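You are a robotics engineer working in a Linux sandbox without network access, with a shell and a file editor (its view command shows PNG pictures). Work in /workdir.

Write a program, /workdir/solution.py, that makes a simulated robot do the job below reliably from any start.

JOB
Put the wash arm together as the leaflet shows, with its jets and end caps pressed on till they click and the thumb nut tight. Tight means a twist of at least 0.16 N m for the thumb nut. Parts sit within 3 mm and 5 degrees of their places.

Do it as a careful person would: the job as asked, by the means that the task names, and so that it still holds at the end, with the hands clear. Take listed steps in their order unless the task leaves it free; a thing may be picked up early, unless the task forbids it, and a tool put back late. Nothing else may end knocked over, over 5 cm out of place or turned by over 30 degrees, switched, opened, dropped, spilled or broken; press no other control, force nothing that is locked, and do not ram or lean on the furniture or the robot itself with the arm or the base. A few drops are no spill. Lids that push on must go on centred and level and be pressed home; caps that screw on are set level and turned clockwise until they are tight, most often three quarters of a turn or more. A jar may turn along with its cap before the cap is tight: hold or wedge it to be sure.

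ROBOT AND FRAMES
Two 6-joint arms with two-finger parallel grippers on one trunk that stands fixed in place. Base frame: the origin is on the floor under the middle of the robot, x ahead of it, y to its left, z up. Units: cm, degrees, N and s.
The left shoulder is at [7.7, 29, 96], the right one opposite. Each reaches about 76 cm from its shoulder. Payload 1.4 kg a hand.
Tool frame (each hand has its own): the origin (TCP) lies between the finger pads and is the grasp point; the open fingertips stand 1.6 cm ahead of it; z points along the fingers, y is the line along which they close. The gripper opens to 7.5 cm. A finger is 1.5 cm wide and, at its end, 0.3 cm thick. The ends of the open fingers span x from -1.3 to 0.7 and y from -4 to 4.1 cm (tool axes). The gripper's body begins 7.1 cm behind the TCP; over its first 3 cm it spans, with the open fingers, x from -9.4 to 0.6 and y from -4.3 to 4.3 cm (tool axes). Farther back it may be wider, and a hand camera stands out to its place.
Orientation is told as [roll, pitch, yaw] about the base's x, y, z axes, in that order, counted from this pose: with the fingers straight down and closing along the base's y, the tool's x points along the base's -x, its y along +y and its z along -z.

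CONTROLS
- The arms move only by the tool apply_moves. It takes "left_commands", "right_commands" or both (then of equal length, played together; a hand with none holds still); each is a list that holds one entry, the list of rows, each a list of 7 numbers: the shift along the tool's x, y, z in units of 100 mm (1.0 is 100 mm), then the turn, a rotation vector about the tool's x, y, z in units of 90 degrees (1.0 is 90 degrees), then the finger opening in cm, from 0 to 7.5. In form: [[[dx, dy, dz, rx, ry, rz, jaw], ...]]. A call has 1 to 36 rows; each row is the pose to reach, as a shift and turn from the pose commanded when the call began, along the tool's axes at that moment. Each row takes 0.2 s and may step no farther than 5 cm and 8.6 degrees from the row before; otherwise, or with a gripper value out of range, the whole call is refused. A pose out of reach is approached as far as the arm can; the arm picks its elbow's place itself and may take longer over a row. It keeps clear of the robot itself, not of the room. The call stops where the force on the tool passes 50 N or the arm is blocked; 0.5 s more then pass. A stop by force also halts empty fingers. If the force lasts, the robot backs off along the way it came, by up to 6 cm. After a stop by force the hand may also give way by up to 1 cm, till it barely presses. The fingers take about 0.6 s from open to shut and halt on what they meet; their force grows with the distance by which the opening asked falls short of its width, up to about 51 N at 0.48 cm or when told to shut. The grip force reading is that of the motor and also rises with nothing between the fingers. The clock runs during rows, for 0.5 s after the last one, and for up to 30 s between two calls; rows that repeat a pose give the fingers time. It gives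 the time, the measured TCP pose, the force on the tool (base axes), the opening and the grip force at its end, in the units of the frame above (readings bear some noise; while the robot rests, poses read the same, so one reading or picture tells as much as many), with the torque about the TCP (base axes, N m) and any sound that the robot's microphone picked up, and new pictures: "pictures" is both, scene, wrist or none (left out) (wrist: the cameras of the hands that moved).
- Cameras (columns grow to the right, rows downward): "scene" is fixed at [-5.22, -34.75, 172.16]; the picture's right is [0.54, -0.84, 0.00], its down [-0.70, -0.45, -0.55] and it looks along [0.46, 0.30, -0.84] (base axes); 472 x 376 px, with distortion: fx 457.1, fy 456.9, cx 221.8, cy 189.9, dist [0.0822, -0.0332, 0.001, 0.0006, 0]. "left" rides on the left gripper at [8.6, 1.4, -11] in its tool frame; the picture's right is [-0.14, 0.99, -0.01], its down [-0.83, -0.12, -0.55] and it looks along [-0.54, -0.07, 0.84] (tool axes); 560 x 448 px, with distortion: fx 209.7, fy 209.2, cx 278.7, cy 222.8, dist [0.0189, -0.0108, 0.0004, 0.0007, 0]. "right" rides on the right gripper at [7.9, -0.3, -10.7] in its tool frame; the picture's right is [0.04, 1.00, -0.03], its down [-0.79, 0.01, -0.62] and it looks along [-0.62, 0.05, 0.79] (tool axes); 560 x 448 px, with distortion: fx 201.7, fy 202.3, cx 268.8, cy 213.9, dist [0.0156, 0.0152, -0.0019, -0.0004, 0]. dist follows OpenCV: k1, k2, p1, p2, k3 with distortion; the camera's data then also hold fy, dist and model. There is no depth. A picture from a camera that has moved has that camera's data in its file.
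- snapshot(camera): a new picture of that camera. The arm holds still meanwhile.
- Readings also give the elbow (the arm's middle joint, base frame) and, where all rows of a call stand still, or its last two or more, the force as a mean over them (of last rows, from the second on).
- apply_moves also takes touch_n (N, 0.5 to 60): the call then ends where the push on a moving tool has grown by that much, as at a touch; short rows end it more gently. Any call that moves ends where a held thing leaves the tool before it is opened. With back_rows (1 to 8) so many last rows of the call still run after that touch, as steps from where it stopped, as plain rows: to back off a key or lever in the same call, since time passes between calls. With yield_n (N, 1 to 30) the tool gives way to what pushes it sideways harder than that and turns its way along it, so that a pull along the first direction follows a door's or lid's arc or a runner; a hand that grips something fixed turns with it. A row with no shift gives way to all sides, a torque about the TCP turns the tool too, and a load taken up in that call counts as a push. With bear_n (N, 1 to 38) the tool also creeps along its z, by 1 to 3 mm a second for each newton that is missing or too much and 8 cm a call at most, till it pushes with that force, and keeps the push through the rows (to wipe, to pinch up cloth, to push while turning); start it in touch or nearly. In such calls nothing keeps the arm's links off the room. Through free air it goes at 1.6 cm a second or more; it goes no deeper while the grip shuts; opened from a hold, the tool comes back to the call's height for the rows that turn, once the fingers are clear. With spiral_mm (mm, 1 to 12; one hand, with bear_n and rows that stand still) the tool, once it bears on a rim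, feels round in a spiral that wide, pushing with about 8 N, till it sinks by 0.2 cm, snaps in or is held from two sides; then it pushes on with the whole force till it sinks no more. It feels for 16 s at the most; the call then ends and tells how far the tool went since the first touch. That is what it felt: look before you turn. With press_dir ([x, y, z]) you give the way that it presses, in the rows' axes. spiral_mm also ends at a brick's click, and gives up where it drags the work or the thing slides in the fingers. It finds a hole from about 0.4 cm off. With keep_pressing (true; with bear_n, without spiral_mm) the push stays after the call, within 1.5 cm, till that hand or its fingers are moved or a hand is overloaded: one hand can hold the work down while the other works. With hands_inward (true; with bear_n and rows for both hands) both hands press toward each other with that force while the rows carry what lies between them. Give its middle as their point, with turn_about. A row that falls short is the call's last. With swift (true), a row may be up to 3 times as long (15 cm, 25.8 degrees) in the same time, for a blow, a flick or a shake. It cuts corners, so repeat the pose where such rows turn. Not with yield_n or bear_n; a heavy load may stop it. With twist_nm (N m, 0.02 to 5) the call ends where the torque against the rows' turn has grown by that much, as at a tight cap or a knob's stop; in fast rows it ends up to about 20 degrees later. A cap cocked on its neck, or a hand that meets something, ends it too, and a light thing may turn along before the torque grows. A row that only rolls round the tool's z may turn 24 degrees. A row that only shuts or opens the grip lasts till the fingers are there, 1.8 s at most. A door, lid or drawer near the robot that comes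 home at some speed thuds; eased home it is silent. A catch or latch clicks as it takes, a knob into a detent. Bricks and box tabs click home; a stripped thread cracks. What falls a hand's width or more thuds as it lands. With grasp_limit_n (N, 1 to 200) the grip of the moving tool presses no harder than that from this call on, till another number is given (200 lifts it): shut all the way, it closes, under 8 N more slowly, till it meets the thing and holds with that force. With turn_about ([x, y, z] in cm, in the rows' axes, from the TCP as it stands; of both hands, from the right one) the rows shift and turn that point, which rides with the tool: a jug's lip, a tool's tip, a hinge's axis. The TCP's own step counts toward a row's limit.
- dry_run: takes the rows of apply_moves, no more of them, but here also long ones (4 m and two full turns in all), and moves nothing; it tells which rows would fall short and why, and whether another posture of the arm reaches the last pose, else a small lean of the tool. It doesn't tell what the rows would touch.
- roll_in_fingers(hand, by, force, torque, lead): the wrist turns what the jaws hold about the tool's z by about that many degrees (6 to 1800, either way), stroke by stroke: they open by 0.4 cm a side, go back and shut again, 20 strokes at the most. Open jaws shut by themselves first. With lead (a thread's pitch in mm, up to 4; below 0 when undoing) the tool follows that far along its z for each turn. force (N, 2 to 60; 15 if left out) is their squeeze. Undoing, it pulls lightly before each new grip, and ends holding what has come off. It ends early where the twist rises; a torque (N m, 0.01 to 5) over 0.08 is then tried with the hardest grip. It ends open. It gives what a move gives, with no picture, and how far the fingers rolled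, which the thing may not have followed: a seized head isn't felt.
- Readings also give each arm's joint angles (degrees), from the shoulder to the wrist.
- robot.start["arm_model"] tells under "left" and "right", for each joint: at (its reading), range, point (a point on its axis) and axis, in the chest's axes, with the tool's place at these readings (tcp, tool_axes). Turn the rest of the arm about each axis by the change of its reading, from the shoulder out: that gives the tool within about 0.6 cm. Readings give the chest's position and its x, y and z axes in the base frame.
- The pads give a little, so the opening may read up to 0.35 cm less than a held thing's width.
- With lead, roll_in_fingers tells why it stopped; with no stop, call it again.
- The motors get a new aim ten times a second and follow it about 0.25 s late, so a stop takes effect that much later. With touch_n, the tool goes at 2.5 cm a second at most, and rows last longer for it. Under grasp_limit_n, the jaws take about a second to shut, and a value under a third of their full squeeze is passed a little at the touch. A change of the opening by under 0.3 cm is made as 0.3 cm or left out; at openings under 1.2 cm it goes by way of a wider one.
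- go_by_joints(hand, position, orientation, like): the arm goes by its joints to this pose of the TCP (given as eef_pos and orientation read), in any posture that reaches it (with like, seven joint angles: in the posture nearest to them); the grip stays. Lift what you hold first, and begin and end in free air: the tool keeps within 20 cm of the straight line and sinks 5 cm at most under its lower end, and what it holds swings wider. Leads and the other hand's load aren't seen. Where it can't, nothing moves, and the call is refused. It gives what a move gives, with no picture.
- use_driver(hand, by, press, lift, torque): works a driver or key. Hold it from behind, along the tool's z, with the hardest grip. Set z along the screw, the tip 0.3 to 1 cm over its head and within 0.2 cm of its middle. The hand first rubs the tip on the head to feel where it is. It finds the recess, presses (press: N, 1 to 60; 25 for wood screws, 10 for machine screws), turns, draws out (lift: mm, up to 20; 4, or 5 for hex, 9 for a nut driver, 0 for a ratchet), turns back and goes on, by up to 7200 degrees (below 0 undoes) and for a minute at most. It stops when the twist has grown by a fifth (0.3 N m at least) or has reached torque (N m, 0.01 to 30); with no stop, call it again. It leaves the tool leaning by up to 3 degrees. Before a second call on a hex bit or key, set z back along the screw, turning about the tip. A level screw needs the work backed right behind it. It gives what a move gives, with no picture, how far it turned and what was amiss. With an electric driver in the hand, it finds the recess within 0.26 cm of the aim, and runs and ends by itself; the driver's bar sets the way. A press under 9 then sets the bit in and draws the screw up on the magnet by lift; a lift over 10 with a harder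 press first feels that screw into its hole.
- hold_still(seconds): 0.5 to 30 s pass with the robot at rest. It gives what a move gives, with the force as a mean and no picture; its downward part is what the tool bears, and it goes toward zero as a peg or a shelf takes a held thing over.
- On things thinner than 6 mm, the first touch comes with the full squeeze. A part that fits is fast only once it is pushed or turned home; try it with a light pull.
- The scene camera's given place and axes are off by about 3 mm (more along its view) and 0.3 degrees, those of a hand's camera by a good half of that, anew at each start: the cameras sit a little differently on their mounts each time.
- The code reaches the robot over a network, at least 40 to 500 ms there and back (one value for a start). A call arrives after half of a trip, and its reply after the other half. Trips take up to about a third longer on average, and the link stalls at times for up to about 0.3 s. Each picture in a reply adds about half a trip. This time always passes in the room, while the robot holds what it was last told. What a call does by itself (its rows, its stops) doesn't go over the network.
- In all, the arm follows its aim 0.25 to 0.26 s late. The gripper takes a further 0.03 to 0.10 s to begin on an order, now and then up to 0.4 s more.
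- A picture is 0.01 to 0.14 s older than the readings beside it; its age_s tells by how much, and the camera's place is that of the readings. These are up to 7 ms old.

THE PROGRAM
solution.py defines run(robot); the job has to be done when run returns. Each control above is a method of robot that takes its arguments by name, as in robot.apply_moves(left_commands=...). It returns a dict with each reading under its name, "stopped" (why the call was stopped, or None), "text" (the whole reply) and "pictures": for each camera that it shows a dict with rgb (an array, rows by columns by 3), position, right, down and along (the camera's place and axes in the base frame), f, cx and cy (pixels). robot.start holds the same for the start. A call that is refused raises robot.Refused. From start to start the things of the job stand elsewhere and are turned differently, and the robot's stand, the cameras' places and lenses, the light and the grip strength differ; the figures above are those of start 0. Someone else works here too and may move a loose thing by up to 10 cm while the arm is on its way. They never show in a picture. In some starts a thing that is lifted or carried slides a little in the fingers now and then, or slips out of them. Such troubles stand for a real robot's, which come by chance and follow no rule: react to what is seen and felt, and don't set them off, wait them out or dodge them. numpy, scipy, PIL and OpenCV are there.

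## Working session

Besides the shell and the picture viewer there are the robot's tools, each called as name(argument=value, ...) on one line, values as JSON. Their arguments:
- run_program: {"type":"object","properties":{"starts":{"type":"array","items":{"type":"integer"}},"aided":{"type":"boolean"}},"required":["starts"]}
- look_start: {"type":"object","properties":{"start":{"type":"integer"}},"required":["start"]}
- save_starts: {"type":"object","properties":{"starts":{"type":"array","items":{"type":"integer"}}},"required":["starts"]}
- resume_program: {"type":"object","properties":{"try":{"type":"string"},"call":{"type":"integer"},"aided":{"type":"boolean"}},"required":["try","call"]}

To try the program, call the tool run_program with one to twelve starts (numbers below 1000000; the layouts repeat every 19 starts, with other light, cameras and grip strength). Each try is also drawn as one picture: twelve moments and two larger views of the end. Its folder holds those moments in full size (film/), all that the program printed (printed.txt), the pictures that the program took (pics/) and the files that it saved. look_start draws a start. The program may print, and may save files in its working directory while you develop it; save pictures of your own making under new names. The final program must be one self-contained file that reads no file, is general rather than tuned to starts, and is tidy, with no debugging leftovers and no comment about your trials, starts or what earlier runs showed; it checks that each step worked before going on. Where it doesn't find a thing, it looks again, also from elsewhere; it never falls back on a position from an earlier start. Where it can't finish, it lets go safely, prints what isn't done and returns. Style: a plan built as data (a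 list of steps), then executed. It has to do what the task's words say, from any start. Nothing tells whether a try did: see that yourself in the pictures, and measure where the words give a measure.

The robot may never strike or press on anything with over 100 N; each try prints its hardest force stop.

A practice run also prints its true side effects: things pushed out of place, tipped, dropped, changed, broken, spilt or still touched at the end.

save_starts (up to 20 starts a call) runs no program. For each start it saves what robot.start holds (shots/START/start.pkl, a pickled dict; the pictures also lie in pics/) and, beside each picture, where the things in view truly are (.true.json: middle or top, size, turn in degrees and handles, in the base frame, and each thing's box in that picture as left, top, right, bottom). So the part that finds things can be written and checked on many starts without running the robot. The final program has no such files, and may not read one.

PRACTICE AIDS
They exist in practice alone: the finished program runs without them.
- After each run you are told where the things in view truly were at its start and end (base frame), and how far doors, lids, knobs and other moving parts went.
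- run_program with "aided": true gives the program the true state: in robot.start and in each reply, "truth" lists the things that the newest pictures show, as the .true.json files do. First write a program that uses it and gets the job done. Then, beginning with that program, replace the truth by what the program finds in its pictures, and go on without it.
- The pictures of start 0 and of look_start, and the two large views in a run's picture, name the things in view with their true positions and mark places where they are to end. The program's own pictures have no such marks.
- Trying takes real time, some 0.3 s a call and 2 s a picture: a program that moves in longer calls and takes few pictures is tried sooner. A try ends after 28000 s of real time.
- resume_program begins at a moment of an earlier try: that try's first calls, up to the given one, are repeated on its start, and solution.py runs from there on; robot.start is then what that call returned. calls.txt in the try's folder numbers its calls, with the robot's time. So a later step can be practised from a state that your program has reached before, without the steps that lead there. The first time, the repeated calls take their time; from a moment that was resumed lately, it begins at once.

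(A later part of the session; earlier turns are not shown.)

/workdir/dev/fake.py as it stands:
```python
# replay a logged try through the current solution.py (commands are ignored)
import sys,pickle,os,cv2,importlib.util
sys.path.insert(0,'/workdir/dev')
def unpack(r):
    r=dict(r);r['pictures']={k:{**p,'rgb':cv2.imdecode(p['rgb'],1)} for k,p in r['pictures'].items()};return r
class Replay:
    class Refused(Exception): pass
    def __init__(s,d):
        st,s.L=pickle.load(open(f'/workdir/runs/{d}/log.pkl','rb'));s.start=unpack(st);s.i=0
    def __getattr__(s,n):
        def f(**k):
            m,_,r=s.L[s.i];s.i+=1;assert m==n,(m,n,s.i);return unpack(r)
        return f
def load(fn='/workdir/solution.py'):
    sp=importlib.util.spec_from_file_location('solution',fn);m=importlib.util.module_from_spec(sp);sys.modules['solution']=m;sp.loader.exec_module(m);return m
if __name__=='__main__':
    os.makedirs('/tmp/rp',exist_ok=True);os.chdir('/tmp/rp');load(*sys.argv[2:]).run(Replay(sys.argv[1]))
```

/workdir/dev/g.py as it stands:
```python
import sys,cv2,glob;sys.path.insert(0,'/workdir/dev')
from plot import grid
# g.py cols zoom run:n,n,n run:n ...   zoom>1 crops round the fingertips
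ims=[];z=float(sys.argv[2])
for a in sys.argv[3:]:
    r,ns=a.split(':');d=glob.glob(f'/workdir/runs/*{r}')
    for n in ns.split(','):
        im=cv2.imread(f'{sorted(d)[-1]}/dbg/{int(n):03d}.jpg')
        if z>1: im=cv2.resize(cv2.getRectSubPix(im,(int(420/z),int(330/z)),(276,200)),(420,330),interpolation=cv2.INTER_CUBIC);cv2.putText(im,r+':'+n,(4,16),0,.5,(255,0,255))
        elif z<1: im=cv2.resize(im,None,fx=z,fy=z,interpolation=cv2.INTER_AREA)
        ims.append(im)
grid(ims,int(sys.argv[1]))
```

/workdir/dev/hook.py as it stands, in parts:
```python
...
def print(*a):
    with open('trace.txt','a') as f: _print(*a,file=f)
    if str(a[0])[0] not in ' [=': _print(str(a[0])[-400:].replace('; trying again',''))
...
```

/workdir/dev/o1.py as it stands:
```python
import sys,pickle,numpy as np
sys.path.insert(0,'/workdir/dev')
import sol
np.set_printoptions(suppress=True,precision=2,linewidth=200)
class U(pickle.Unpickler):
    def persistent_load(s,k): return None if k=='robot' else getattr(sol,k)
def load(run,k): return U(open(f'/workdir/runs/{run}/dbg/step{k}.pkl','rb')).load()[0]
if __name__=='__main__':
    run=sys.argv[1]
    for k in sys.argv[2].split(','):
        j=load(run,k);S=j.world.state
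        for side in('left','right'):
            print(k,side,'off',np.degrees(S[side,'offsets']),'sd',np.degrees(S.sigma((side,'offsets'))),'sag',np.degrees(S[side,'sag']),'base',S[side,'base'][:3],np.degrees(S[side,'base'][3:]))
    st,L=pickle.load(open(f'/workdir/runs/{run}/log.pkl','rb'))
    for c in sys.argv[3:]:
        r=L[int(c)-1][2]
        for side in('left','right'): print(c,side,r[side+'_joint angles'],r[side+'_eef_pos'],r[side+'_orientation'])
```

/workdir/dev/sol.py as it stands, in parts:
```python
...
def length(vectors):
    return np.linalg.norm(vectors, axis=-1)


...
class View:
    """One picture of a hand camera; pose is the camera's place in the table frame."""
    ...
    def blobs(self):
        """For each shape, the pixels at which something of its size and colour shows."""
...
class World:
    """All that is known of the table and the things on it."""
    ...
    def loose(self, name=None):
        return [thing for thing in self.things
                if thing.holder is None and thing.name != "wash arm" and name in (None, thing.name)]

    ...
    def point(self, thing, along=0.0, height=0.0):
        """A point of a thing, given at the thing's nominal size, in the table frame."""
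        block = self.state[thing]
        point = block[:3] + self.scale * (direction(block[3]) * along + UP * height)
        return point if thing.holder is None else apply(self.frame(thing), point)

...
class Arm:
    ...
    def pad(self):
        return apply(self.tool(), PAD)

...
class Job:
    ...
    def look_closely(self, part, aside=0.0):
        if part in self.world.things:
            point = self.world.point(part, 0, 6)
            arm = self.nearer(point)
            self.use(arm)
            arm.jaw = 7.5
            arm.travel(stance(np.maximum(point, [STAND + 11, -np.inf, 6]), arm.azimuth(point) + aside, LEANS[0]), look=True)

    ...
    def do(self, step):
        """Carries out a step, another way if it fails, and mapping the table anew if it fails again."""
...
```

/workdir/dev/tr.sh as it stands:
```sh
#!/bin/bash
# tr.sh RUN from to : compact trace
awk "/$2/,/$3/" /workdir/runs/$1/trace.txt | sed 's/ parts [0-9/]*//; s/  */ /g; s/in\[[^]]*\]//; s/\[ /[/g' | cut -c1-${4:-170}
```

run_program(starts=[12,30], aided=true)

```text
start 12: the program ran to its end; ended at 2021 s after 700 calls; force stops 0; side effects: none; picture: runs/025_start12/film.png
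truly, at the start (base frame, cm): wash arm middle [46.9, 10.6, 79.1], turned 71.0 degrees; bearing sleeve middle [47.4, -12.4, 76.0], turned 127.0 degrees; rinse arm middle [42.2, 45.6, 75.9], turned 112.0 degrees; thrust ring middle [61.0, -16.9, 75.5], turned -87.0 degrees; wash jet middle [60.0, -23.4, 75.8], turned -87.0 degrees; wash jet middle [44.6, -23.1, 75.8], turned 128.0 degrees; wash jet middle [49.7, -18.1, 75.8], turned -18.0 degrees; wash jet middle [53.2, -16.0, 75.8], turned 24.0 degrees; wash jet middle [53.9, -21.1, 75.8], turned -31.0 degrees; wash jet middle [41.6, -22.0, 75.8], turned -52.0 degrees; wide jet middle [55.7, -25.1, 75.8], turned 57.0 degrees; wide jet middle [41.2, -13.6, 75.8], turned -121.0 degrees; end cap middle [36.1, 35.9, 75.7], turned 83.0 degrees; end cap middle [42.8, 36.8, 75.7], turned 25.0 degrees; thumb nut middle [54.3, 42.1, 75.8], turned 12.0 degrees; rinse arm tray middle [44.8, 40.7, 75.1], turned -68.0 degrees
truly, at the end (base frame, cm): wash arm middle [46.2, 9.3, 79.1], turned 71.0 degrees; bearing sleeve middle [47.4, -12.4, 76.0], turned 127.0 degrees; rinse arm middle [42.2, 45.6, 75.9], turned 112.0 degrees; thrust ring middle [61.0, -16.9, 75.5], turned -87.0 degrees; wash jet middle [42.7, -0.7, 77.3], turned -100.0 degrees; wash jet middle [43.6, 1.9, 77.3], turned 165.0 degrees; wash jet middle [47.8, 14.1, 77.3], turned 38.0 degrees; wash jet middle [48.7, 16.7, 77.3], turned -98.0 degrees; wash jet middle [32.9, -5.6, 75.4], turned 87.0 degrees; wash jet middle [49.6, 19.3, 77.3], turned 4.0 degrees; wide jet middle [41.8, -3.3, 77.5], turned 89.0 degrees; wide jet middle [36.2, -1.7, 75.4], turned -54.0 degrees; end cap middle [51.5, 24.9, 77.2], turned 65.0 degrees; end cap middle [40.8, -6.3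, 77.4], turned -3.0 degrees; thumb nut middle [54.3, 42.1, 75.8], turned 12.0 degrees; rinse arm tray middle [44.8, 40.7, 75.1], turned -68.0 degrees
wash jet: the wash jet slipped out of the fingers
wash jet: the right hand can't reach a place
wash jet: the wash jet slipped out of the fingers
wash jet: the wash jet slipped out of the fingers
wash jet: the wash jet lies another way than it seemed to
wash jet: the wash jet isn't where it was
wash jet: the wash jet slipped out of the fingers
wash jet: the right hand can't reach a place
wash jet: the right hand can't reach a place
GAVE UP
wash jet: the right hand can't reach a place
wash jet: the right hand can't reach a place
wash jet: the wash jet isn't where it was
wide jet: the wide jet slipped out of the fingers
wide jet: the wide jet isn't where it was
wide jet: the wide jet isn't where it was
wide jet: the wide jet isn't where it was
wide jet: the wide jet isn't where it was
GAVE UP
wide jet: the wide jet isn't where it was
wide jet: the wide jet isn't where it was
wide jet: the wide jet isn't where it was
wide jet: the wide jet slipped out of the fingers
wide jet: the wide jet isn't where it was
GAVE UP
end cap: the end cap slipped out of the fingers
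end cap: the end cap slipped out of the fingers
end cap: no end cap was found within reach
end cap: no end cap was found within reach
end cap: no end cap was found within reach
end cap: no end cap was found within reach
GAVE UP
END calls 700 pics 394 t 2020 real 1949 cpu 303

start 30: the program ran to its end; ended at 3007 s after 1098 calls; force stops 0; side effects: none; picture: runs/025_start30/film.png
truly, at the start (base frame, cm): wash arm middle [45.5, 5.1, 79.0], turned -108.0 degrees; bearing sleeve middle [55.9, -24.6, 76.2], turned 170.0 degrees; rinse arm middle [41.7, 40.0, 76.1], turned 97.0 degrees; thrust ring middle [44.8, 30.1, 75.8], turned 98.0 degrees; wash jet middle [52.6, -32.1, 76.1], turned -116.0 degrees; wash jet middle [38.9, -35.7, 76.1], turned 160.0 degrees; wash jet middle [43.4, -28.9, 76.1], turned 30.0 degrees; wash jet middle [51.8, -20.1, 76.1], turned -93.0 degrees; wash jet middle [51.3, -27.7, 76.1], turned 124.0 degrees; wash jet middle [38.1, -27.3, 76.1], turned -68.0 degrees; wide jet middle [58.1, -28.7, 76.1], turned 88.0 degrees; wide jet middle [38.1, -20.6, 76.1], turned -5.0 degrees; end cap middle [43.9, -23.5, 76.0], turned 86.0 degrees; end cap middle [33.2, 28.1, 76.0], turned 73.0 degrees; thumb nut middle [49.5, 30.5, 76.0], turned 29.0 degrees; rinse arm tray middle [41.6, 34.3, 75.4], turned -86.0 degrees
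truly, at the end (base frame, cm): wash arm middle [47.5, 9.0, 79.0], turned -109.0 degrees; bearing sleeve middle [55.9, -24.6, 76.2], turned 170.0 degrees; rinse arm middle [41.6, 40.2, 76.1], turned 97.0 degrees; thrust ring middle [44.8, 31.6, 75.8], turned 101.0 degrees; wash jet middle [33.9, -3.2, 75.6], turned -47.0 degrees; wash jet middle [49.0, 13.4, 77.4], turned -94.0 degrees; wash jet middle [49.8, 15.8, 77.4], turned 152.0 degrees; wash jet middle [51.8, -20.1, 76.1], turned -93.0 degrees; wash jet middle [47.5, -32.9, 76.1], turned 122.0 degrees; wash jet middle [38.1, -27.3, 76.1], turned -68.0 degrees; wide jet middle [43.4, -2.5, 77.4], turned -7.0 degrees; wide jet middle [51.5, 20.5, 77.4], turned 0.0 degrees; end cap middle [52.5, 23.3, 77.3], turned 144.0 degrees; end cap middle [42.5, -5.3, 77.3], turned 6.0 degrees; thumb nut middle [49.6, 30.8, 76.0], turned 30.0 degrees; rinse arm tray middle [41.7, 34.6, 75.4], turned -86.0 degrees
wash jet: the wash jet slipped out of the fingers
wash jet: the wash jet slipped out of the fingers
wash jet: the wash jet isn't where it was
wash jet: the wash jet slipped out of the fingers
wash jet: the right hand can't reach a place
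wash jet: the right hand can't reach a place
wash jet: the right hand can't reach a place
GAVE UP
wash jet: the right hand can't reach a place
wash jet: the right hand can't reach a place
wash jet: the wash jet lies another way than it seemed to
wash jet: the right hand can't reach a place
wash jet: the right hand can't reach a place
GAVE UP
wash jet: the right hand can't reach a place
wash jet: the right hand can't reach a place
wash jet: the wash jet lies another way than it seemed to
wash jet: the right hand can't reach a place
wash jet: the right hand can't reach a place
GAVE UP
wash jet: the right hand can't reach a place
wash jet: the right hand can't reach a place
wash jet: the wash jet lies another way than it seemed to
wash jet: the right hand can't reach a place
wash jet: the right hand can't reach a place
GAVE UP
wide jet: the wide jet slipped out of the fingers
wide jet: the wide jet slipped out of the fingers
wide jet: the wide jet isn't where it was
wide jet: the wide jet isn't where it was
end cap: the end cap slipped out of the fingers
end cap: the end cap lies another way than it seemed to
end cap: the end cap doesn't find its seat
end cap: the end cap doesn't find its seat
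end cap: the end cap slipped out of the fingers
END calls 1098 pics 581 t 3007 real 3165 cpu 360
```

```bash
cd /workdir && cat > dev/t2.sh <<'E'
#!/bin/bash
# t2.sh RUN from to : compact trace for fallen parts
awk "/$2/,/$3/" /workdir/runs/$1/trace.txt | grep -v "line_up\|touch_down\|carry_to\|HEARD\|STOP\|recover$\|click_on\|leave" | sed 's/ parts [0-9/]*//; s/  */ /g; s/in\[[^]]*\]//; s/rel\[[^]]*\]//; s/TRUE\[[^]]*\]//; s/\[ /[/g; s/ w[0-9.]* wash/ /; s/TILT [a-z]* [a-z]* /T/g; s/, /,/g; s/look_closely.travel/close/; s/\.travel//; s/ c[0-9]* / /; s/pad//; s/\(\.[0-9]\)[0-9]/\1/g' | cut -c1-${4:-150}
E
chmod +x dev/t2.sh; dev/t2.sh 025_start12 "STEP 0" "STEP 4" | tail -n +18 | grep -v "pick.hover\|pick.look" | head -120
```

```text
 #17 r pick [52.6 -15.8 6.2]  0/0 off[-0.2 0.1 4.9] 1/0 v17,-4,6@195
[28 84s] hand_over R [(<<run_path>.Arm object at 0x7f50369e87d0>,np.float64(0.2434609527920614)),(<<run_path>.Arm object at 0x7f5036ccaa50>,np.float64
 #21 r bare_spot [35.9 2.8 7.3 ]  5/0 load 1/0    tilt 1
 #22 r put_down.hover [35.5 8.7 1.6]  4/0 load 1/0    tilt 0
 #23 r put_down.rise [35.2 8.2 4.5]  4/0 off[-0.3 -0.5 3.6 ] 1/0 v17,-3,8@232
[36 104s] pick L 14 wash jet[35.6 8.7 0. ]
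 #24 l pick [35.7 8.7 5.9]  6/0 off[0.1 -0. 4.9] 1/0 v27,-5,1@330
 DROP at [48.6 15.4 6.2]
wash jet: the wash jet slipped out of the fingers
 #29 l recover.rise [48.3 15.4 9.2]  8/0 T[61.2,-0.7,75.4] 90
 #30 l look_at [45.7 16.3 16.2]  10/0 T[61.2,-0.7,75.4] 90
 #31 r close [52.2 -4.6 6.2]  4/0 off[5.1 7.6 4.4] 0/0 v4,0,0@0 T[61.2,-0.7,75.4] 90
[55 160s] pick R 14 wash jet[49.4 -18.1 0.4]
 #32 r pick [49.4 -18.0 5.5 ]  0/1 off[-0.0 -0.0 4.1] 1/0 v17,-4,6@195 T[61.2,-0.7,75.4] 90
[61 179s] hand_over R [(<<run_path>.Arm object at 0x7f50369e87d0>,np.float64(0.2434609527920614)),(<<run_path>.Arm object at 0x7f5036ccaa50>,np.float6
 #36 r bare_spot [36.5 2.8 7.4]  5/0 load 1/0    tilt 1 T[61.2,-0.7,75.4] 90
 #37 r put_down.hover [36.1 2.7 1.1]  4/0 load 1/0    tilt 0 T[61.2,-0.7,75.4] 90
 #38 r put_down.rise [35.7 2.3 4.3]  3/0 off[-0.5 -0.5 3.3] 1/0 v15,-4,8@232 T[61.2,-0.7,75.4] 90
[69 198s] stand_up wash jet[61.3 -0.5 0. ]
 #39 r close [52.6 -4.3 6.5]  4/0 off[4.8 7.7 4.8] 1/0 v4,0,0@0 T[61.2,-0.7,75.4] 90
 #40 r close [52.0 -5.1 6.6]  0/0 off[4.5 7.1 4.9] 1/0 v4,0,0@0 T[61.2,-0.7,75.4] 90
 #41 r close [52.0 -5.6 6.5 ]  3/0 off[4.4 6.5 4.7] 1/0 v4,0,0@0 T[61.2,-0.7,75.4] 90
[72 213s] pick R 41 wash jet[61.7 -0.5 -0. ]
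 #42 r pick [62.2 -0.7 6.4]  0/0 off[0.4 -0.2 5.5] 1/0 v4,-5,10@195 T[61.2,-0.7,75.4] 90
 #46 r bare_spot [34.1 -5.6 6.5 ]  1/0 load 0/0    tilt 89 T[34.1,-6.0,80.7] 89
 #47 r put_down.hover [34.5 -4.8 1.1]  5/0 load 0/0    tilt 15 T[34.5,-5.3,75.7] 15
 #48 r put_down.rise [35.1 -3.9 3.8]  3/0 off[0.7 0.7 2.8] 1/0 v16,3,0@172
 #49 r close [34.1 -4.9 6.1]  3/0 off[-0.3 -0.2 5.1] 1/0 v26,0,8@225
 #50 r close [34.2 -4.3 6.5]  3/0 off[-0.1 0.3 5.5] 1/0 v36,-1,5@172
wash jet: the right hand can't reach a place
 #51 r recover.rise [34.0 -4.4 9.9]  4/0
[92 268s] forget
[92 268s] survey
 #52 l look_at [35.4 18.1 16.4]  9/1
 #53 l look_at [45.1 11.0 17.1]  10/0
 #54 l look_at [33.2 36.8 17.1]  4/0
 #55 l look_at [43.5 40.2 17.2]  3/0
 #56 l look_at [36.6 24.8 16.7]  9/0
 #57 r look_at [40.1 2.2 16.1]  6/1
 #58 r look_at [36.5 -2.9 16.7]  6/0
 #59 r look_at [43.6 -18.8 17.3]  0/0
 #60 r look_at [32.7 -15.4 17.0]  0/0
 #61 r look_at [33.7 -25.1 16.9]  0/0
[104 310s] pick L 18 wash jet[36. 2.9 0.2]
 #62 l pick [35.8 3.2 6.1]  4/0 off[-0.0 0.4 4.9] 1/0 v17,-2,5@135
=== STEP 1 wash jet@7.4 call 124 t 358 scale 1.08
[124 358s] pick L 14 wash jet[34.2 -4.7 0. ]
 #71 l pick [34.2 -4.4 5.8]  5/0 off[0.1 0.2 4.8] 1/0 v18,-4,6@128
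 DROP at [49.6 17.7 6.4]
wash jet: the wash jet slipped out of the fingers
 #76 l recover.rise [49.4 18.1 9.9]  6/0
 #77 l look_at [47.1 18.7 17.1]  9/0
 #78 r close [58.5 -23.3 7.2]  0/0 off[1.2 1.5 5.9] 1/0 v7,2,3@180
 #79 r close [41.1 -22.4 6.3 ]  1/0 off[-0.3 -0.5 4.9] 1/0 v18,-2,8@195
[143 412s] pick L 18 wash jet[55.8 16.2 0. ]
 #80 l pick [55.9 16. 6.3]  5/0 off[0.1 -0.2 5.3] 1/0 v20,-7,6@165
=== STEP 2 wash jet@10.0 call 165 t 463 scale 1.00
[165 463s] pick R 14 wash jet[53.9 -21. 0.4]
 #89 r pick [53.8 -20.6 6.7]  0/0 off[-0.2 0.3 5.3] 1/0 v18,-4,6@195
[172 487s] hand_over R [(<<run_path>.Arm object at 0x7f50369e87d0>,np.float64(0.2434609527920614)),(<<run_path>.Arm object at 0x7f5036ccaa50>,np.float
 #93 r bare_spot [36.0 2.7 7.2]  7/0 load 1/0    tilt 1
 #94 r put_down.hover [33.8 0.7 1.2]  3/0 load 1/0    tilt 0
 #95 r put_down.rise [33.3 0.1 4.5 ]  3/1 off[-0.3 -0.3 3.5] 1/0 v16,-4,6@225
[180 507s] pick L 14 wash jet[33.7 0.5 -0. ]
 #96 l pick [33.5 1.0 5.9]  4/0 off[-0.1 0.5 4.9] 1/0 v27,-6,2@135
 DROP at [40.2 8.5 9.5]
wash jet: the wash jet slipped out of the fingers
 #100 l recover.rise [40.1 8.7 12.8]  10/0 T[41.1,6.9,75.4] 90
 #101 l look_at [38.0 10.0 16.8]  10/0 T[41.1,6.9,75.4] 90
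[195 546s] pick R 14 wash jet[41.7 -21.9 0.4]
 #102 r pick [41.7 -22.0 6.3]  1/0 off[0.0 -0.1 4.9] 1/0 v29,-5,12@195 T[41.1,6.9,75.4] 90
[202 567s] hand_over R [(<<run_path>.Arm object at 0x7f50369e87d0>,np.float64(0.2434609527920614)),(<<run_path>.Arm object at 0x7f5036ccaa50>,np.float
 #106 r bare_spot [36.1 2.7 7.2]  7/0 load 1/0    tilt 1 T[41.1,6.9,75.4] 90
 #107 r put_down.hover [33.6 2.7 1.2]  4/0 load 1/0    tilt 1 T[41.1,6.9,75.4] 90
 #108 r put_down.rise [33.1 2.2 4.3]  4/1 off[-0.3 -0.3 3.4] 1/0 v16,-3,8@232 T[41.1,6.9,75.4] 90
[210 586s] pick L 18 wash jet[33.4 2.6 -0. ]
 #109 l pick [33.2 3. 5.6]  5/0 off[-0.2 0.4 4.6] 1/0 v27,-6,1@135 T[41.1,6.9,75.4] 90
=== STEP 3 wash jet@-4.8 call 231 t 636 scale 1.02
[231 636s] pick L 14 wash jet[40.9 7.2 0.1]
 #118 l pick [40.9 7.2 6.3]  8/0 off[-0.0 0.0 5.3] 1/0 v3,-12,16@345 T[41.1,6.9,75.4] 90
wash jet: the wash jet lies another way than it seemed to
 #119 l recover.rise [40.6 7.4 9.6]  9/0 T[41.1,6.9,75.4] 90
[236 649s] stand_up wash jet[41. 7.2 -0. ]
 #120 l close [41.1 7.1 7.1]  8/0 off[0.1 -0.0 6.1] 1/0 v2,-22,26@345 T[41.1,6.9,75.4] 90
 #121 l close [41.2 7.3 7.0]  6/0 off[0.1 0.1 6.1] 1/0 v-1,-32,30@345 T[41.1,6.9,75.4] 90
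 #122 l close [41.2 7.0 7.0]  6/0 off[0.1 -0.1 6.0] 1/0 v-0,-37,31@345 T[41.1,6.9,75.4] 90
[239 661s] pick L 26 wash jet[41.1 7.2 -0. ]
 #123 l pick [41.4 7.0 6.2 ]  9/0 off[0.3 -0.1 5.2] 1/0 v11,-37,37@345 T[41.1,6.9,75.4] 90
 #127 l bare_spot [35.5 16.8 6.7]  5/0 load 0/0    tilt 91 T[35.6,16.5,81.2] 91
 #128 l put_down.hover [39.8 22.8 1.4]  0/3 load 0/0    tilt 91 T[39.8,22.5,75.9] 91
 #129 l put_down.rise [39.1 22.9 4.8]  0/0 off[-0.5 0.2 3.9] 1/0 v12,-13,11@52 T[39.7,22.4,75.4] 90
 #130 l close [39.5 22.5 6.5]  2/1 off[-0.1 -0.2 5.6] 1/0 v11,-20,23@45 T[39.7,22.4,75.4] 90
 #131 l close [39.5 22.6 6.4]  5/0 off[-0.1 -0.1 5.5] 1/0 v4,-32,30@45 T[39.7,22.4,75.4] 90
 #132 l close [39.4 22.6 6.5]  4/0 off[-0.2 -0.1 5.5] 1/0 v10,-34,35@45 T[39.7,22.4,75.4] 90
[256 717s] pick L -35 wash jet[39.7 22.8 -0. ]
 #133 l pick [39.7 22.9 5.5]  4/0 off[0.0 0.1 4.6 ] 1/0 v5,-44,38@45 T[39.7,22.4,75.4] 90
 #138 l bare_spot [42.3 15.0 2.5 ]  5/0 load 0/0    tilt 71 T[42.5,14.9,76.9] 71
 #139 l put_down.hover [33.8 14.8 1.4]  0/0 load 0/0    tilt 14 T[33.8,14.4,76.0] 14
 #140 l put_down.rise [33.2 15. 5.3]  2/0 off[-0.2 0.0 4.4] 0/0 v14,-13,2@105
 #141 l close [33.4 15.0 6.4]  3/0 off[0.0 -0.0 5.5] 1/0 v25,-10,5@150
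 #142 l close [33.5 15.2 6.5]  1/0 off[0.0 0.1 5.5] 1/0 v35,-11,1@105
 #143 l close [33.3 15.1 6.5]  5/0 off[-0.1 0.0 5.5] 1/0 v43,-9,-2@210
[274 771s] pick R 18 wash jet[44.8 -23. 0.4]
 #144 r pick [44.8 -22.6 6.2]  2/0 off[-8.5 3.3 4.9] 1/0 v4,0,0@0
wash jet: the wash jet isn't where it was
 #145 r recover.rise [44.5 -22.7 9.7]  2/0
[280 787s] forget
[280 787s] survey
 #146 l look_at [35.6 18.3 16.1]  10/0
 #147 l look_at [44.5 9.3 17.4]  10/0
 #148 l look_at [33.4 36.2 16.9 ]  5/0
 #149 l look_at [42.7 39.1 17.2]  4/0
 #150 l look_at [35.9 23.3 16.8]  8/0
 #151 r look_at [40.5 2.0 16.4]  8/0
 #152 r look_at [35.8 -4.5 16.3]  9/0
 #153 r look_at [43.0 -20.3 17.0]  5/2
 #154 r look_at [32.1 -16.8 16.8]  3/0
 #155 r look_at [33.9 -26.3 16.9]  1/0
[292 827s] pick L 18 wash jet[33.4 15. 0.2]
 #156 l pick [33.1 15.5 5.9]  3/0 off[-0.1 0.5 4.8] 1/0 v18,-5,7@135
```

```bash
cd /workdir && sed -i 's/recover\$/recover$\\|hand_over\\|survey\\|pick.hover\\|pick.look/' dev/t2.sh; dev/t2.sh 025_start12 "STEP 6" "END" | grep -v "look_at\|bare_spot\|recover.rise\|put_down.hover" | head -70
```

```text
=== STEP 6 wide jet@12.6 call 411 t 1148 scale 1.05
[411 1148s] pick L 22 wide jet[41.4 -13.5 0.4]
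 #217 l pick [41.2 -13.6 6.6 ]  2/0 off[-0.1 -0.1 5.2] 1/0 v17,-5,5@128 T[32.9,-5.6,75.4] 90
 DROP at [43.0 -6.0 6.5]
wide jet: the wide jet slipped out of the fingers
[429 1203s] stand_up wide jet[47.3 -5.1 0. ]
 #225 r close [47.3 -4.8 6.7]  5/3 off[0.0 0.2 5.8] 1/0 v-6,-13,18@180 T[32.9,-5.6,75.4] 90 T[47.3,-5.3,75.4] 90
 #226 r close [47.0 -4.7 6.7]  5/0 off[-0.2 0.3 5.8] 1/0 v-7,-20,28@180 T[32.9,-5.6,75.4] 90 T[47.3,-5.3,75.4] 90
 #227 r close [47.2 -4.9 6.7]  8/0 off[-0.1 0.1 5.7] 1/0 v-2,-27,34@180 T[32.9,-5.6,75.4] 90 T[47.3,-5.3,75.4] 90
[432 1216s] pick R 41 wide jet[47.3 -5.1 -0. ]
 #228 r pick [47.6 -5.2 5.9]  5/0 off[0.3 -0.1 4.9] 1/0 v2,-19,37@180 T[32.9,-5.6,75.4] 90 T[47.3,-5.3,75.4] 90
 #234 r put_down.rise [32.7 0.9 6.6]  2/0 off[-0.5 -0.5 5.6] 0/1 v-13,-27,-9@180 T[32.9,-5.6,75.4] 90 T[36.2,-1.7,75.4] 180
 #235 l close [33.0 1.6 6.7]  5/0 off[-0.3 0.1 5.7] 0/1 v-16,-40,-15@172 T[32.9,-5.6,75.4] 90 T[36.2,-1.7,75.4] 180
 #236 l close [33.3 1.5 6.8]  5/0 off[-0.0 0.0 5.8] 0/1 v-20,-51,-19@180 T[32.9,-5.6,75.4] 90 T[36.2,-1.7,75.4] 180
 #237 l close [33.4 1.3 6.5]  4/0 off[-0.0 -0.1 5.6 ] 0/1 v-20,-63,-24@180 T[32.9,-5.6,75.4] 90 T[36.2,-1.7,75.4] 180
[450 1273s] pick L 14 wide jet[33.4 1.5 0. ]
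 #238 l pick [33.4 1.6 5.7]  4/0 off[0.0 0.1 4.7] 0/1 v-24,-69,-26@128 T[32.9,-5.6,75.4] 90 T[36.2,-1.7,75.4] 180
wide jet: the wide jet isn't where it was
[455 1286s] forget
 #250 r close [54.9 -25. 7.0]  0/0 off[-0.6 0.2 5.7] 1/0 v18,-3,5@188 T[32.9,-5.6,75.4] 90 T[36.2,-1.7,75.4] 180
[469 1335s] pick L 18 wide jet[36. -1.5 0.4]
 #251 l pick [35.7 -1.2 6.3]  4/0 off[-0.2 0.2 5.0] 1/0 v4,0,0@0 T[32.9,-5.6,75.4] 90 T[36.2,-1.7,75.4] 180
wide jet: the wide jet isn't where it was
[475 1354s] pick L 14 wide jet[36. -1.6 0.3]
 #253 l pick [36.0 -1.7 6.4 ]  4/0 off[0.0 -0.1 5.1] 1/0 v4,0,0@0 T[32.9,-5.6,75.4] 90 T[36.2,-1.7,75.4] 180
wide jet: the wide jet isn't where it was
[480 1365s] pick L 18 wide jet[36. -1.6 0.3]
 #255 l pick [36.0 -1.7 5.8]  4/0 off[0.1 -0.2 4.5] 1/0 v4,0,0@0 T[32.9,-5.6,75.4] 90 T[36.2,-1.7,75.4] 180
wide jet: the wide jet isn't where it was
GAVE UP gave up on the wide jet
=== STEP 7 wide jet@-12.6 call 485 t 1376 scale 1.03
[485 1376s] pick L 14 wide jet[36. -1.6 0.3]
 #257 l pick [35.8 -1.5 6.2]  4/0 off[-0.1 0.0 4.9] 1/0 v4,0,0@0 T[32.9,-5.6,75.4] 90 T[36.2,-1.7,75.4] 180
wide jet: the wide jet isn't where it was
[490 1387s] pick L 18 wide jet[36. -1.6 0.3]
 #259 l pick [36.2 -1.8 6.4 ]  4/0 off[0.2 -0.3 5.1] 1/0 v4,0,0@0 T[32.9,-5.6,75.4] 90 T[36.2,-1.7,75.4] 180
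wide jet: the wide jet isn't where it was
[495 1398s] forget
[505 1434s] pick R 14 wide jet[36.1 -1.4 0.3]
 #270 r pick [35.9 -1.7 6.2 ]  5/0 off[-0.0 -0.3 4.9] 1/0 v4,0,0@0 T[32.9,-5.6,75.4] 90 T[36.2,-1.7,75.4] 180
wide jet: the wide jet isn't where it was
[510 1446s] pick R 18 wide jet[55.2 -25.1 0.4]
 #272 r pick [55.1 -24.6 6.2]  0/0 off[-0.3 0.5 4.9] 1/0 v17,-5,5@188 T[32.9,-5.6,75.4] 90 T[36.2,-1.7,75.4] 180
 DROP at [41.4 -3.6 6.1]
wide jet: the wide jet slipped out of the fingers
[526 1487s] pick L 14 wide jet[36. -1.5 0.4]
 #279 l pick [35.7 -0.9 6.2]  4/0 off[-0.1 0.6 4.9] 1/0 v4,0,0@0 T[32.9,-5.6,75.4] 90 T[36.2,-1.7,75.4] 180
wide jet: the wide jet isn't where it was
GAVE UP gave up on the wide jet
=== STEP 8 end cap@15.6 call 532 t 1504 scale 1.04
[532 1504s] pick L 14 end cap[42.8 37.2 0.4]
 #281 l pick [42.6 37.1 6.1]  3/0 off[-0.0 -0.0 4.7] 1/0 v17,6,5@180 T[32.9,-5.6,75.4] 90 T[36.2,-1.7,75.4] 180
 DROP at [49.1 27.7 10.3]
end cap: the end cap slipped out of the fingers
[546 1539s] pick L 18 end cap[36. 36.2 0.4]
 #287 l pick [36.3 36.1 6.4]  3/0 off[0.3 -0.0 5.0] 1/0 v17,5,6@188 T[32.9,-5.6,75.4] 90 T[36.2,-1.7,75.4] 180
[559 1571s] gauge L 
 #295 l gauge.look [51.5 25.7 3.7]  3/2 load 1/0    tilt 1 T[32.9,-5.6,75.4] 90 T[36.2,-1.7,75.4] 180
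=== STEP 9 end cap@-15.6 call 577 t 1604 scale 1.01
[577 1604s] pick L 14 end cap[49.6 28.4 0. ]
 #301 l pick [49.8 28.1 6.3]  1/0 off[0.2 -0.3 5.3] 1/0 v15,4,-1@142 T[32.9,-5.6,75.4] 90 T[36.2,-1.7,75.4] 180
 DROP at [40.3 -6.2 5.9]
end cap: the end cap slipped out of the fingers
end cap: no end cap was found within reach
[615 1729s] forget
end cap: no end cap was found within reach
end cap: no end cap was found within reach
end cap: no end cap was found within reach
GAVE UP gave up on the end cap
END calls 700 pics 394 t 2020 real 1949 cpu 303
```

```bash
cd /workdir && dev/tr.sh 025_start12 "#229 " "#234 " 220 | sed 's/TILT wash jet [^T]*//' ; python3 dev/g.py 3 2 025_start12:231,233,234,251,253,270
```

```text
 #229 c434 r pick.hover pad[47.29 -4.85 2.97] w3.15 wash 4/0 off[-0.02 0.24 2.01] 1/0 v2,-20,38@180 TILT wide jet [47.3, -5.3, 75.4] 90
 #230 c435 r pick.hover pad[47.35 -5.05 0.97] w3.15 wash 0/0 off[0.04 0.04 0.01] 0/0 v2,-20,38@180 TILT wide jet [47.3, -5.3, 75.4] 90
 #231 c437 r pick.look pad[47.34 -5.05 0.97] w1.60 wash 0/0 off[0.03 0. 0.01] 0/0 v2,-20,38@180 TILT wide jet [47.3, -5.3, 75.4] 90
 #232 c439 r bare_spot.travel pad[33.44 -7.08 6.55] w1.60 wash 1/1 load 0/0  rel[-19.66 6.62 5.6 ] TRUE[-19.55 6.7 5.6 ] tilt 89 TILT wide jet [33.4, -7.3, 81.0] 89
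 #233 c441 r put_down.hover pad[33.38 1.43 2.76] w1.60 wash 1/0 load 0/0  rel[-11.24 10.29 2.57] TRUE[-11.54 9.56 2. ] tilt 14 TILT wide jet [33.3, 1.2, 77.4] 14
 #234 c446 r put_down.rise pad[32.73 0.93 6.62] w4.49 wash 2/0 off[-0.58 -0.54 5.66] 0/1 v-13,-27,-9@180 TILT wide jet [36.2, -1.7, 75.4] 180
```

View /workdir/v/a.png

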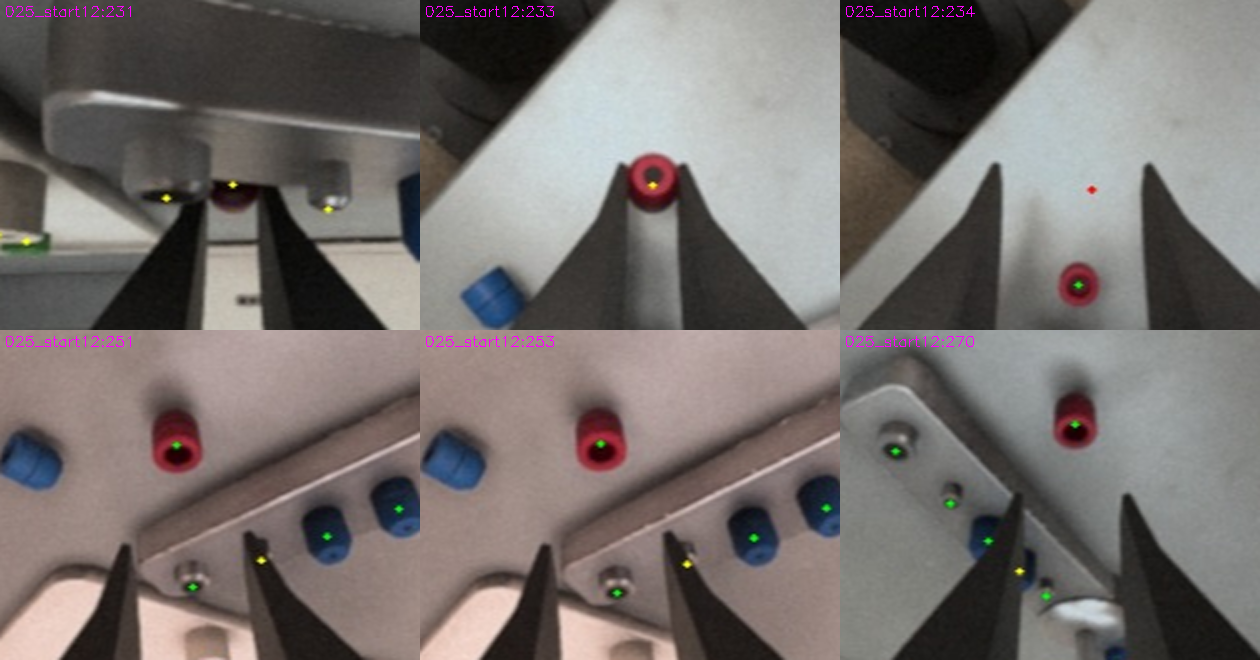

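```bash
cd /workdir/dev && cat > q1.py <<'E'
# replay a step from its pickle, through the Job code, up to look N: q1.go(run,step,N) -> job, arm, picture
from o1 import *
from sol import *
from fake import *
class Stop(Exception): pass
def go(run,k,N):
    j,c,n=U(open(f'/workdir/runs/{run}/dbg/step{k}.pkl','rb')).load();R=Replay(run);R.i=c;j.robot=j.left.robot=j.right.robot=R;lk=World.look;cnt=[n]
    def look(W,A,p):
        cnt[0]+=1
        if cnt[0]==N: raise Stop(j,A,p)
        return lk(W,A,p)
    World.look=look
    try: j.do(j.steps[0])
    except Stop as e: return e.args
    finally: World.look=lk
if __name__=='__main__':
    j,A,p=go('025_start12',7,257);W=j.world;t=min(W.loose(),key=lambda t:length(W.point(t)-A.pad()));print([(W.point(x),x.trust) for x in W.loose('wide jet')])
    m=View.measure
    def m2(s,kind,*a,**k):
        r=m(s,kind,*a,**k)
        if kind=='wide jet': print(a[0],a[2:4],k,r)
        return r
    View.measure=m2
    v=W.look(A,p);print(t.votes[:2],t.votes[2:].max(),t.seen,t.missed,t.trust,t in W.things,v.blobs()['wide jet'])
E
python3 q1.py
```

```text
[(array([ 55.5 , -25.22,   0.3 ]), np.float64(5.6575995526263485)), (array([36.  , -1.58,  0.26]), np.float64(3.204246379553199))]
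[36.   -1.58  0.26] (array([261.36, 181.18]), array([-0., -0., -1.])) {'sure': np.True_} [260.91 175.58]
[ 55.5  -25.22   0.3 ] (array([262.68, 340.26]), array([0., 0., 1.])) {'sure': np.False_} [262.93 337.55]
[36.07 -1.64  0.4 ] (array([261.43, 181.47]),) {'least': 0.75} [261.26 179.55]
[ 54.1 -23.5   0.4] (array([263.12, 332.5 ]),) {'least': 0.75} [262.94 337.59]
[35.95 -1.52  0.32] (array([261.26, 179.55]), array([0., 0., 1.])) {'sure': np.True_} [261.26 179.58]
[14.13 18.65] 8.21891547910898 [] [('wide jet', 0.0, 0.0)] 1.5144569353830912 False [[261.47 181.28]
 [261.77 332.94]
 [262.33 341.92]]
```

```bash
cd /workdir && dev/t2.sh 025_start30 "STEP 6" "END" 200| grep -v "look_at\|bare_spot\|recover.rise\|gauge" | sed 's/ T\[33.9,-3.2,75.6\] [0-9]*//' | cut -c1-120 | head -90
```

```text
=== STEP 6 wide jet@12.6 call 461 t 1401 scale 0.94
[461 1401s] pick R 14 wide jet[37.4 -20.6 0.4]
 #261 r pick [37.3 -20.4 5.7]  2/1 off[-0.0 0.2 4.4] 1/0 v18,0,7@202
 #266 r put_down.hover [35.9 8.1 1.6 ]  5/0 load 1/0    tilt 0
 #267 r put_down.rise [35.7 7.8 4.4]  5/0 off[-0.2 -0.3 3.6 ] 1/0 v17,-2,8@240
[475 1440s] pick L 14 wide jet[36. 8.2 0. ]
 #268 l pick [36.3 8.2 5.7]  7/0 off[0.2 0.0 4.9] 1/0 v28,0,3@135
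 DROP at [45.0 15.5 10.0]
wide jet: the wide jet slipped out of the fingers
[490 1481s] stand_up wide jet[44. 15.9 0.3]
 #274 l close [44.3 15.6 6.8 ]  9/0 off[0.2 -0.2 5.6] 1/0 v8,-14,18@338 T[44.5,16.0,75.6] 90
 #275 l close [44.2 15.8 6.8]  7/0 off[0.0 -0.0 5.9] 1/0 v9,-23,35@338 T[44.5,16.0,75.6] 90
 #276 l close [44.4 15.5 6.6]  7/0 off[0.2 -0.2 5.7] 1/0 v10,-32,45@338 T[44.5,16.0,75.6] 90
[493 1494s] pick L 18 wide jet[44.2 15.8 0. ]
 #277 l pick [44.6 15.6 6.0]  8/0 off[0.4 -0.2 5.1] 1/0 v16,-34,47@338 T[44.5,16.0,75.6] 90
 #282 l put_down.hover [36.2 10.4 1.3]  3/0 load 0/0    tilt 90 T[36.5,10.7,76.1] 90
 #283 l put_down.rise [35.7 10.8 4.9]  4/0 off[-0.1 0.1 4.0] 1/0 v10,-11,14@270 T[36.2,10.9,75.6] 90
 #284 l close [35.7 10.7 5.8 ]  6/0 off[-0.1 0.0 4.9] 1/0 v12,-22,29@270 T[36.2,10.9,75.6] 90
 #285 l close [36.0 10.8 6.2 ]  5/0 off[0.1 0.1 5.3] 1/0 v18,-26,33@270 T[36.2,10.9,75.6] 90
 #286 l close [35.8 10.6 6.1]  7/0 off[-0.0 -0.0 5.2] 1/0 v12,-36,39@270 T[36.2,10.9,75.6] 90
[510 1545s] pick L -35 wide jet[35.9 10.7 -0. ]
 #287 l pick [36.0 10.3 5.5]  6/0 off[0.1 -0.3 4.6] 1/0 v7,-44,44@270 T[36.2,10.9,75.6] 90
 #292 l put_down.hover [33.9 10.5 1.2]  0/0 load 0/0    tilt 15 T[34.3,10.7,76.0] 15
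 #293 l put_down.rise [33.7 10.7 5.0]  2/0 off[-0.3 0. 4.1] 1/0 v15,-11,1@98
 #294 l close [34.2 10.8 6.1 ]  3/0 off[0.1 0.0 5.2] 1/0 v27,-8,6@142
 #295 l close [34.2 11.0 6.0]  4/0 off[0.1 0.2 5.1] 1/0 v36,-4,1@142
 #296 l close [34.0 10.7 6.0]  7/0 off[-0.0 -0.0 5.1] 1/0 v44,-3,-5@142
[527 1598s] pick L 18 wide jet[34.1 10.8 0. ]
 #297 l pick [34.3 10.8 5.5 ]  3/0 off[0.2 0.0 4.6] 1/0 v50,-5,5@142
=== STEP 7 wide jet@-12.6 call 547 t 1647 scale 0.99
[547 1647s] pick R 18 wide jet[57.3 -28.9 0.4]
 #306 r pick [57.4 -28.9 6.2]  0/0 off[0.1 -0.0 4.9] 1/0 v18,-3,8@188
 DROP at [46.6 -9.8 7.1]
wide jet: the wide jet slipped out of the fingers
[562 1689s] stand_up wide jet[45.1 -10.9 0.3]
 #312 r close [45.4 -10.5 6.9]  5/3 off[0.2 0.3 5.8] 1/0 v9,-7,18@202 T[45.9,-10.6,75.6] 90
 #313 r close [45. -10.7 6.3]  5/0 off[-0.3 0.0 5.4] 1/0 v8,-17,29@202 T[45.9,-10.6,75.6] 90
 #314 r close [45.2 -10.7 6.2]  3/2 off[-0.0 0.0 5.4 ] 1/0 v4,-31,36@202 T[45.9,-10.6,75.6] 90
[565 1703s] pick R 41 wide jet[45.3 -10.8 -0. ]
 #315 r pick [45.8 -10.9 5.5]  1/0 off[0.4 -0.1 4.6] 1/0 v7,-19,40@202 T[45.9,-10.6,75.6] 90
 #320 r put_down.hover [35.0 3.1 2.5]  1/0 load 0/0    tilt 15 T[35.4,3.2,77.2] 15
 #321 r put_down.rise [35.1 3.2 6.5]  4/0 off[-1.0 1.4 5.6] 1/0 v-1,-15,11@315 T[36.6,2.0,75.6] 90
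 #322 l close [36.2 2.0 6.3]  7/0 off[-0.0 0.1 5.4] 1/0 v7,-20,18@315 T[36.6,2.0,75.6] 90
 #323 l close [36.4 2.0 6.2]  4/0 off[0.2 0.1 5.3] 1/0 v8,-29,35@315 T[36.6,2.0,75.6] 90
 #324 l close [36.3 1.6 6.1]  4/1 off[0.0 -0.1 5.3] 1/0 v7,-41,46@315 T[36.6,2.0,75.6] 90
[583 1762s] pick R 14 wide jet[36.3 1.8 -0. ]
 #325 r pick [36.3 1.7 5.9]  7/0 off[0.1 -0.1 5.1 ] 1/0 v2,-48,49@315 T[36.6,2.0,75.6] 90
 #332 r put_down.hover [34.2 2.6 1.3]  2/0 load 0/0    tilt 90 T[34.5,2.8,76.3] 90
 #333 r put_down.rise [33.8 2.2 4.4]  5/0 off[0.2 -0.7 3.6] 1/0 v-3,-16,9@225 T[33.9,3.1,75.6] 90
 #334 l close [33.5 3.0 6.2 ]  6/0 off[-0.0 0.0 5.3] 1/0 v0,-25,17@225 T[33.9,3.1,75.6] 90
 #335 l close [33.7 3.1 6.2]  5/0 off[0.1 0.2 5.3] 1/0 v-2,-34,26@225 T[33.9,3.1,75.6] 90
 #336 l close [33.6 2.7 6.1]  3/0 off[0.0 -0.1 5.2] 1/0 v-2,-41,32@225 T[33.9,3.1,75.6] 90
[604 1832s] pick R 41 wide jet[33.6 2.9 -0. ]
 #337 r pick [33.8 2.7 5.6]  1/0 off[0.2 -0.1 4.8 ] 1/0 v3,-33,37@225 T[33.9,3.1,75.6] 90
 #342 r put_down.hover [34.7 2.8 2.6]  1/0 load 0/0    tilt 14 T[35.1,3.0,77.4] 14
 #343 r put_down.rise [34.4 2.6 6.3]  2/0 off[-0.2 -0.1 5.4] 0/1 v-13,-31,-11@225 T[37.9,0.6,75.7] 180
 #344 l close [34.7 3.0 6.2]  6/0 off[-0.0 0.2 5.3] 0/1 v-22,-50,-22@52 T[37.9,0.6,75.7] 180
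 #345 l close [34.9 3.0 6.2]  4/0 off[0.2 0.1 5.3] 0/1 v-31,-67,-32@52 T[37.9,0.6,75.7] 180
 #346 l close [34.8 2.7 6.1 ]  4/0 off[0.1 -0.0 5.2] 0/1 v-33,-76,-34@150 T[37.9,0.6,75.7] 180
[623 1894s] pick L 14 wide jet[34.7 2.9 -0. ]
 #347 l pick [34.9 2.9 5.3]  6/0 off[-2.5 2.4 4.1] 1/0 v4,0,0@0 T[37.9,0.6,75.7] 180
wide jet: the wide jet isn't where it was
[628 1908s] forget
 #363 r close [55.8 -24.8 6.3 ]  0/0 off[0.3 0.5 4.7] 1/0 v31,29,-1@188 T[37.9,0.6,75.7] 180
[644 1968s] pick R 14 wide jet[37.8 0.5 0.4]
 #364 r pick [37.7 0.3 6.0]  7/0 off[-0. -0.1 4.8] 1/0 v4,0,0@0 T[37.9,0.6,75.7] 180
wide jet: the wide jet isn't where it was
[650 1987s] stand_up wide jet[37.6 0.4 0.2]
 #367 l close [37.6 0.5 6.5]  5/0 off[-0.0 0.0 5.6] 1/0 v18,30,7@135 T[37.9,0.6,75.7] 180
 #368 l close [37.8 0.6 6.2]  4/0 off[0.1 0.1 5.3] 1/0 v27,44,3@128 T[37.9,0.6,75.7] 180
 #369 l close [37.6 0.5 6.0]  4/0 off[-0.0 -0.0 5.1] 1/0 v35,57,4@188 T[37.9,0.6,75.7] 180
[654 2003s] pick L 41 wide jet[37.7 0.5 -0. ]
 #370 l pick [37.7 0.1 5.4]  3/0 off[-0.0 -0.4 4.6] 1/0 v34,63,4@135 T[37.9,0.6,75.7] 180
 #376 l put_down.hover [38.7 18.9 1.2]  2/0 load 0/0    tilt 104 T[38.8,18.9,76.1] 104
 #377 l put_down.rise [38.4 18.8 5.2]  4/0 off[-0.5 -0.3 4.3] 1/0 v-0,-11,9@225 T[39.0,19.2,75.6] 90
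 #378 l close [38.9 19.1 5.7]  5/0 off[-0.0 0.0 4.8] 1/0 v-3,-21,17@225 T[39.0,19.2,75.6] 90
 #379 l close [39.1 19.4 6.1]  5/0 off[0.1 0.3 5.3] 1/0 v-1,-33,32@218 T[39.0,19.2,75.6] 90
 #380 l close [38.9 19.0 6.0]  4/0 off[-0.0 -0.0 5.1] 1/0 v3,-34,38@225 T[39.0,19.2,75.6] 90
[672 2061s] pick L 41 wide jet[39. 19.1 -0. ]
 #381 l pick [39.3 18.9 5.8]  2/0 off[0.3 -0.2 4.9] 1/0 v8,-26,41@225 T[39.0,19.2,75.6] 90
 #386 l put_down.hover [38.5 18.7 1.3]  2/0 load 0/0    tilt 14 T[38.6,18.8,76.2] 14
 #387 l put_down.rise [38.3 18.7 5.2 ]  4/0 off[-0.4 -0.1 4.3] 1/0 v17,1,2@225
 #388 l close [38.6 18.8 5.7]  5/0 off[-0.0 0.0 4.8] 1/0 v29,1,2@158
 #389 l close [38.6 18.9 5.9]  5/0 off[-0.0 0.1 5.0] 1/0 v38,0,1@98
 #390 l close [38.5 18.6 6. ]  4/0 off[-0.1 -0.1 5.1] 1/0 v46,4,-3@210
[689 2114s] pick L 18 wide jet[38.7 18.8 0. ]
 #391 l pick [38.8 18.8 5.4]  4/0 off[0.1 -0.0 4.5] 1/0 v51,2,0@158
=== STEP 8 end cap@15.6 call 724 t 2179 scale 0.93
[724 2179s] pick L 14 end cap[33.2 28.3 0.4]
 #401 l pick [33.1 28.1 5.6]  3/0 off[-0.0 -0.1 4.3] 1/0 v19,3,4@150
```

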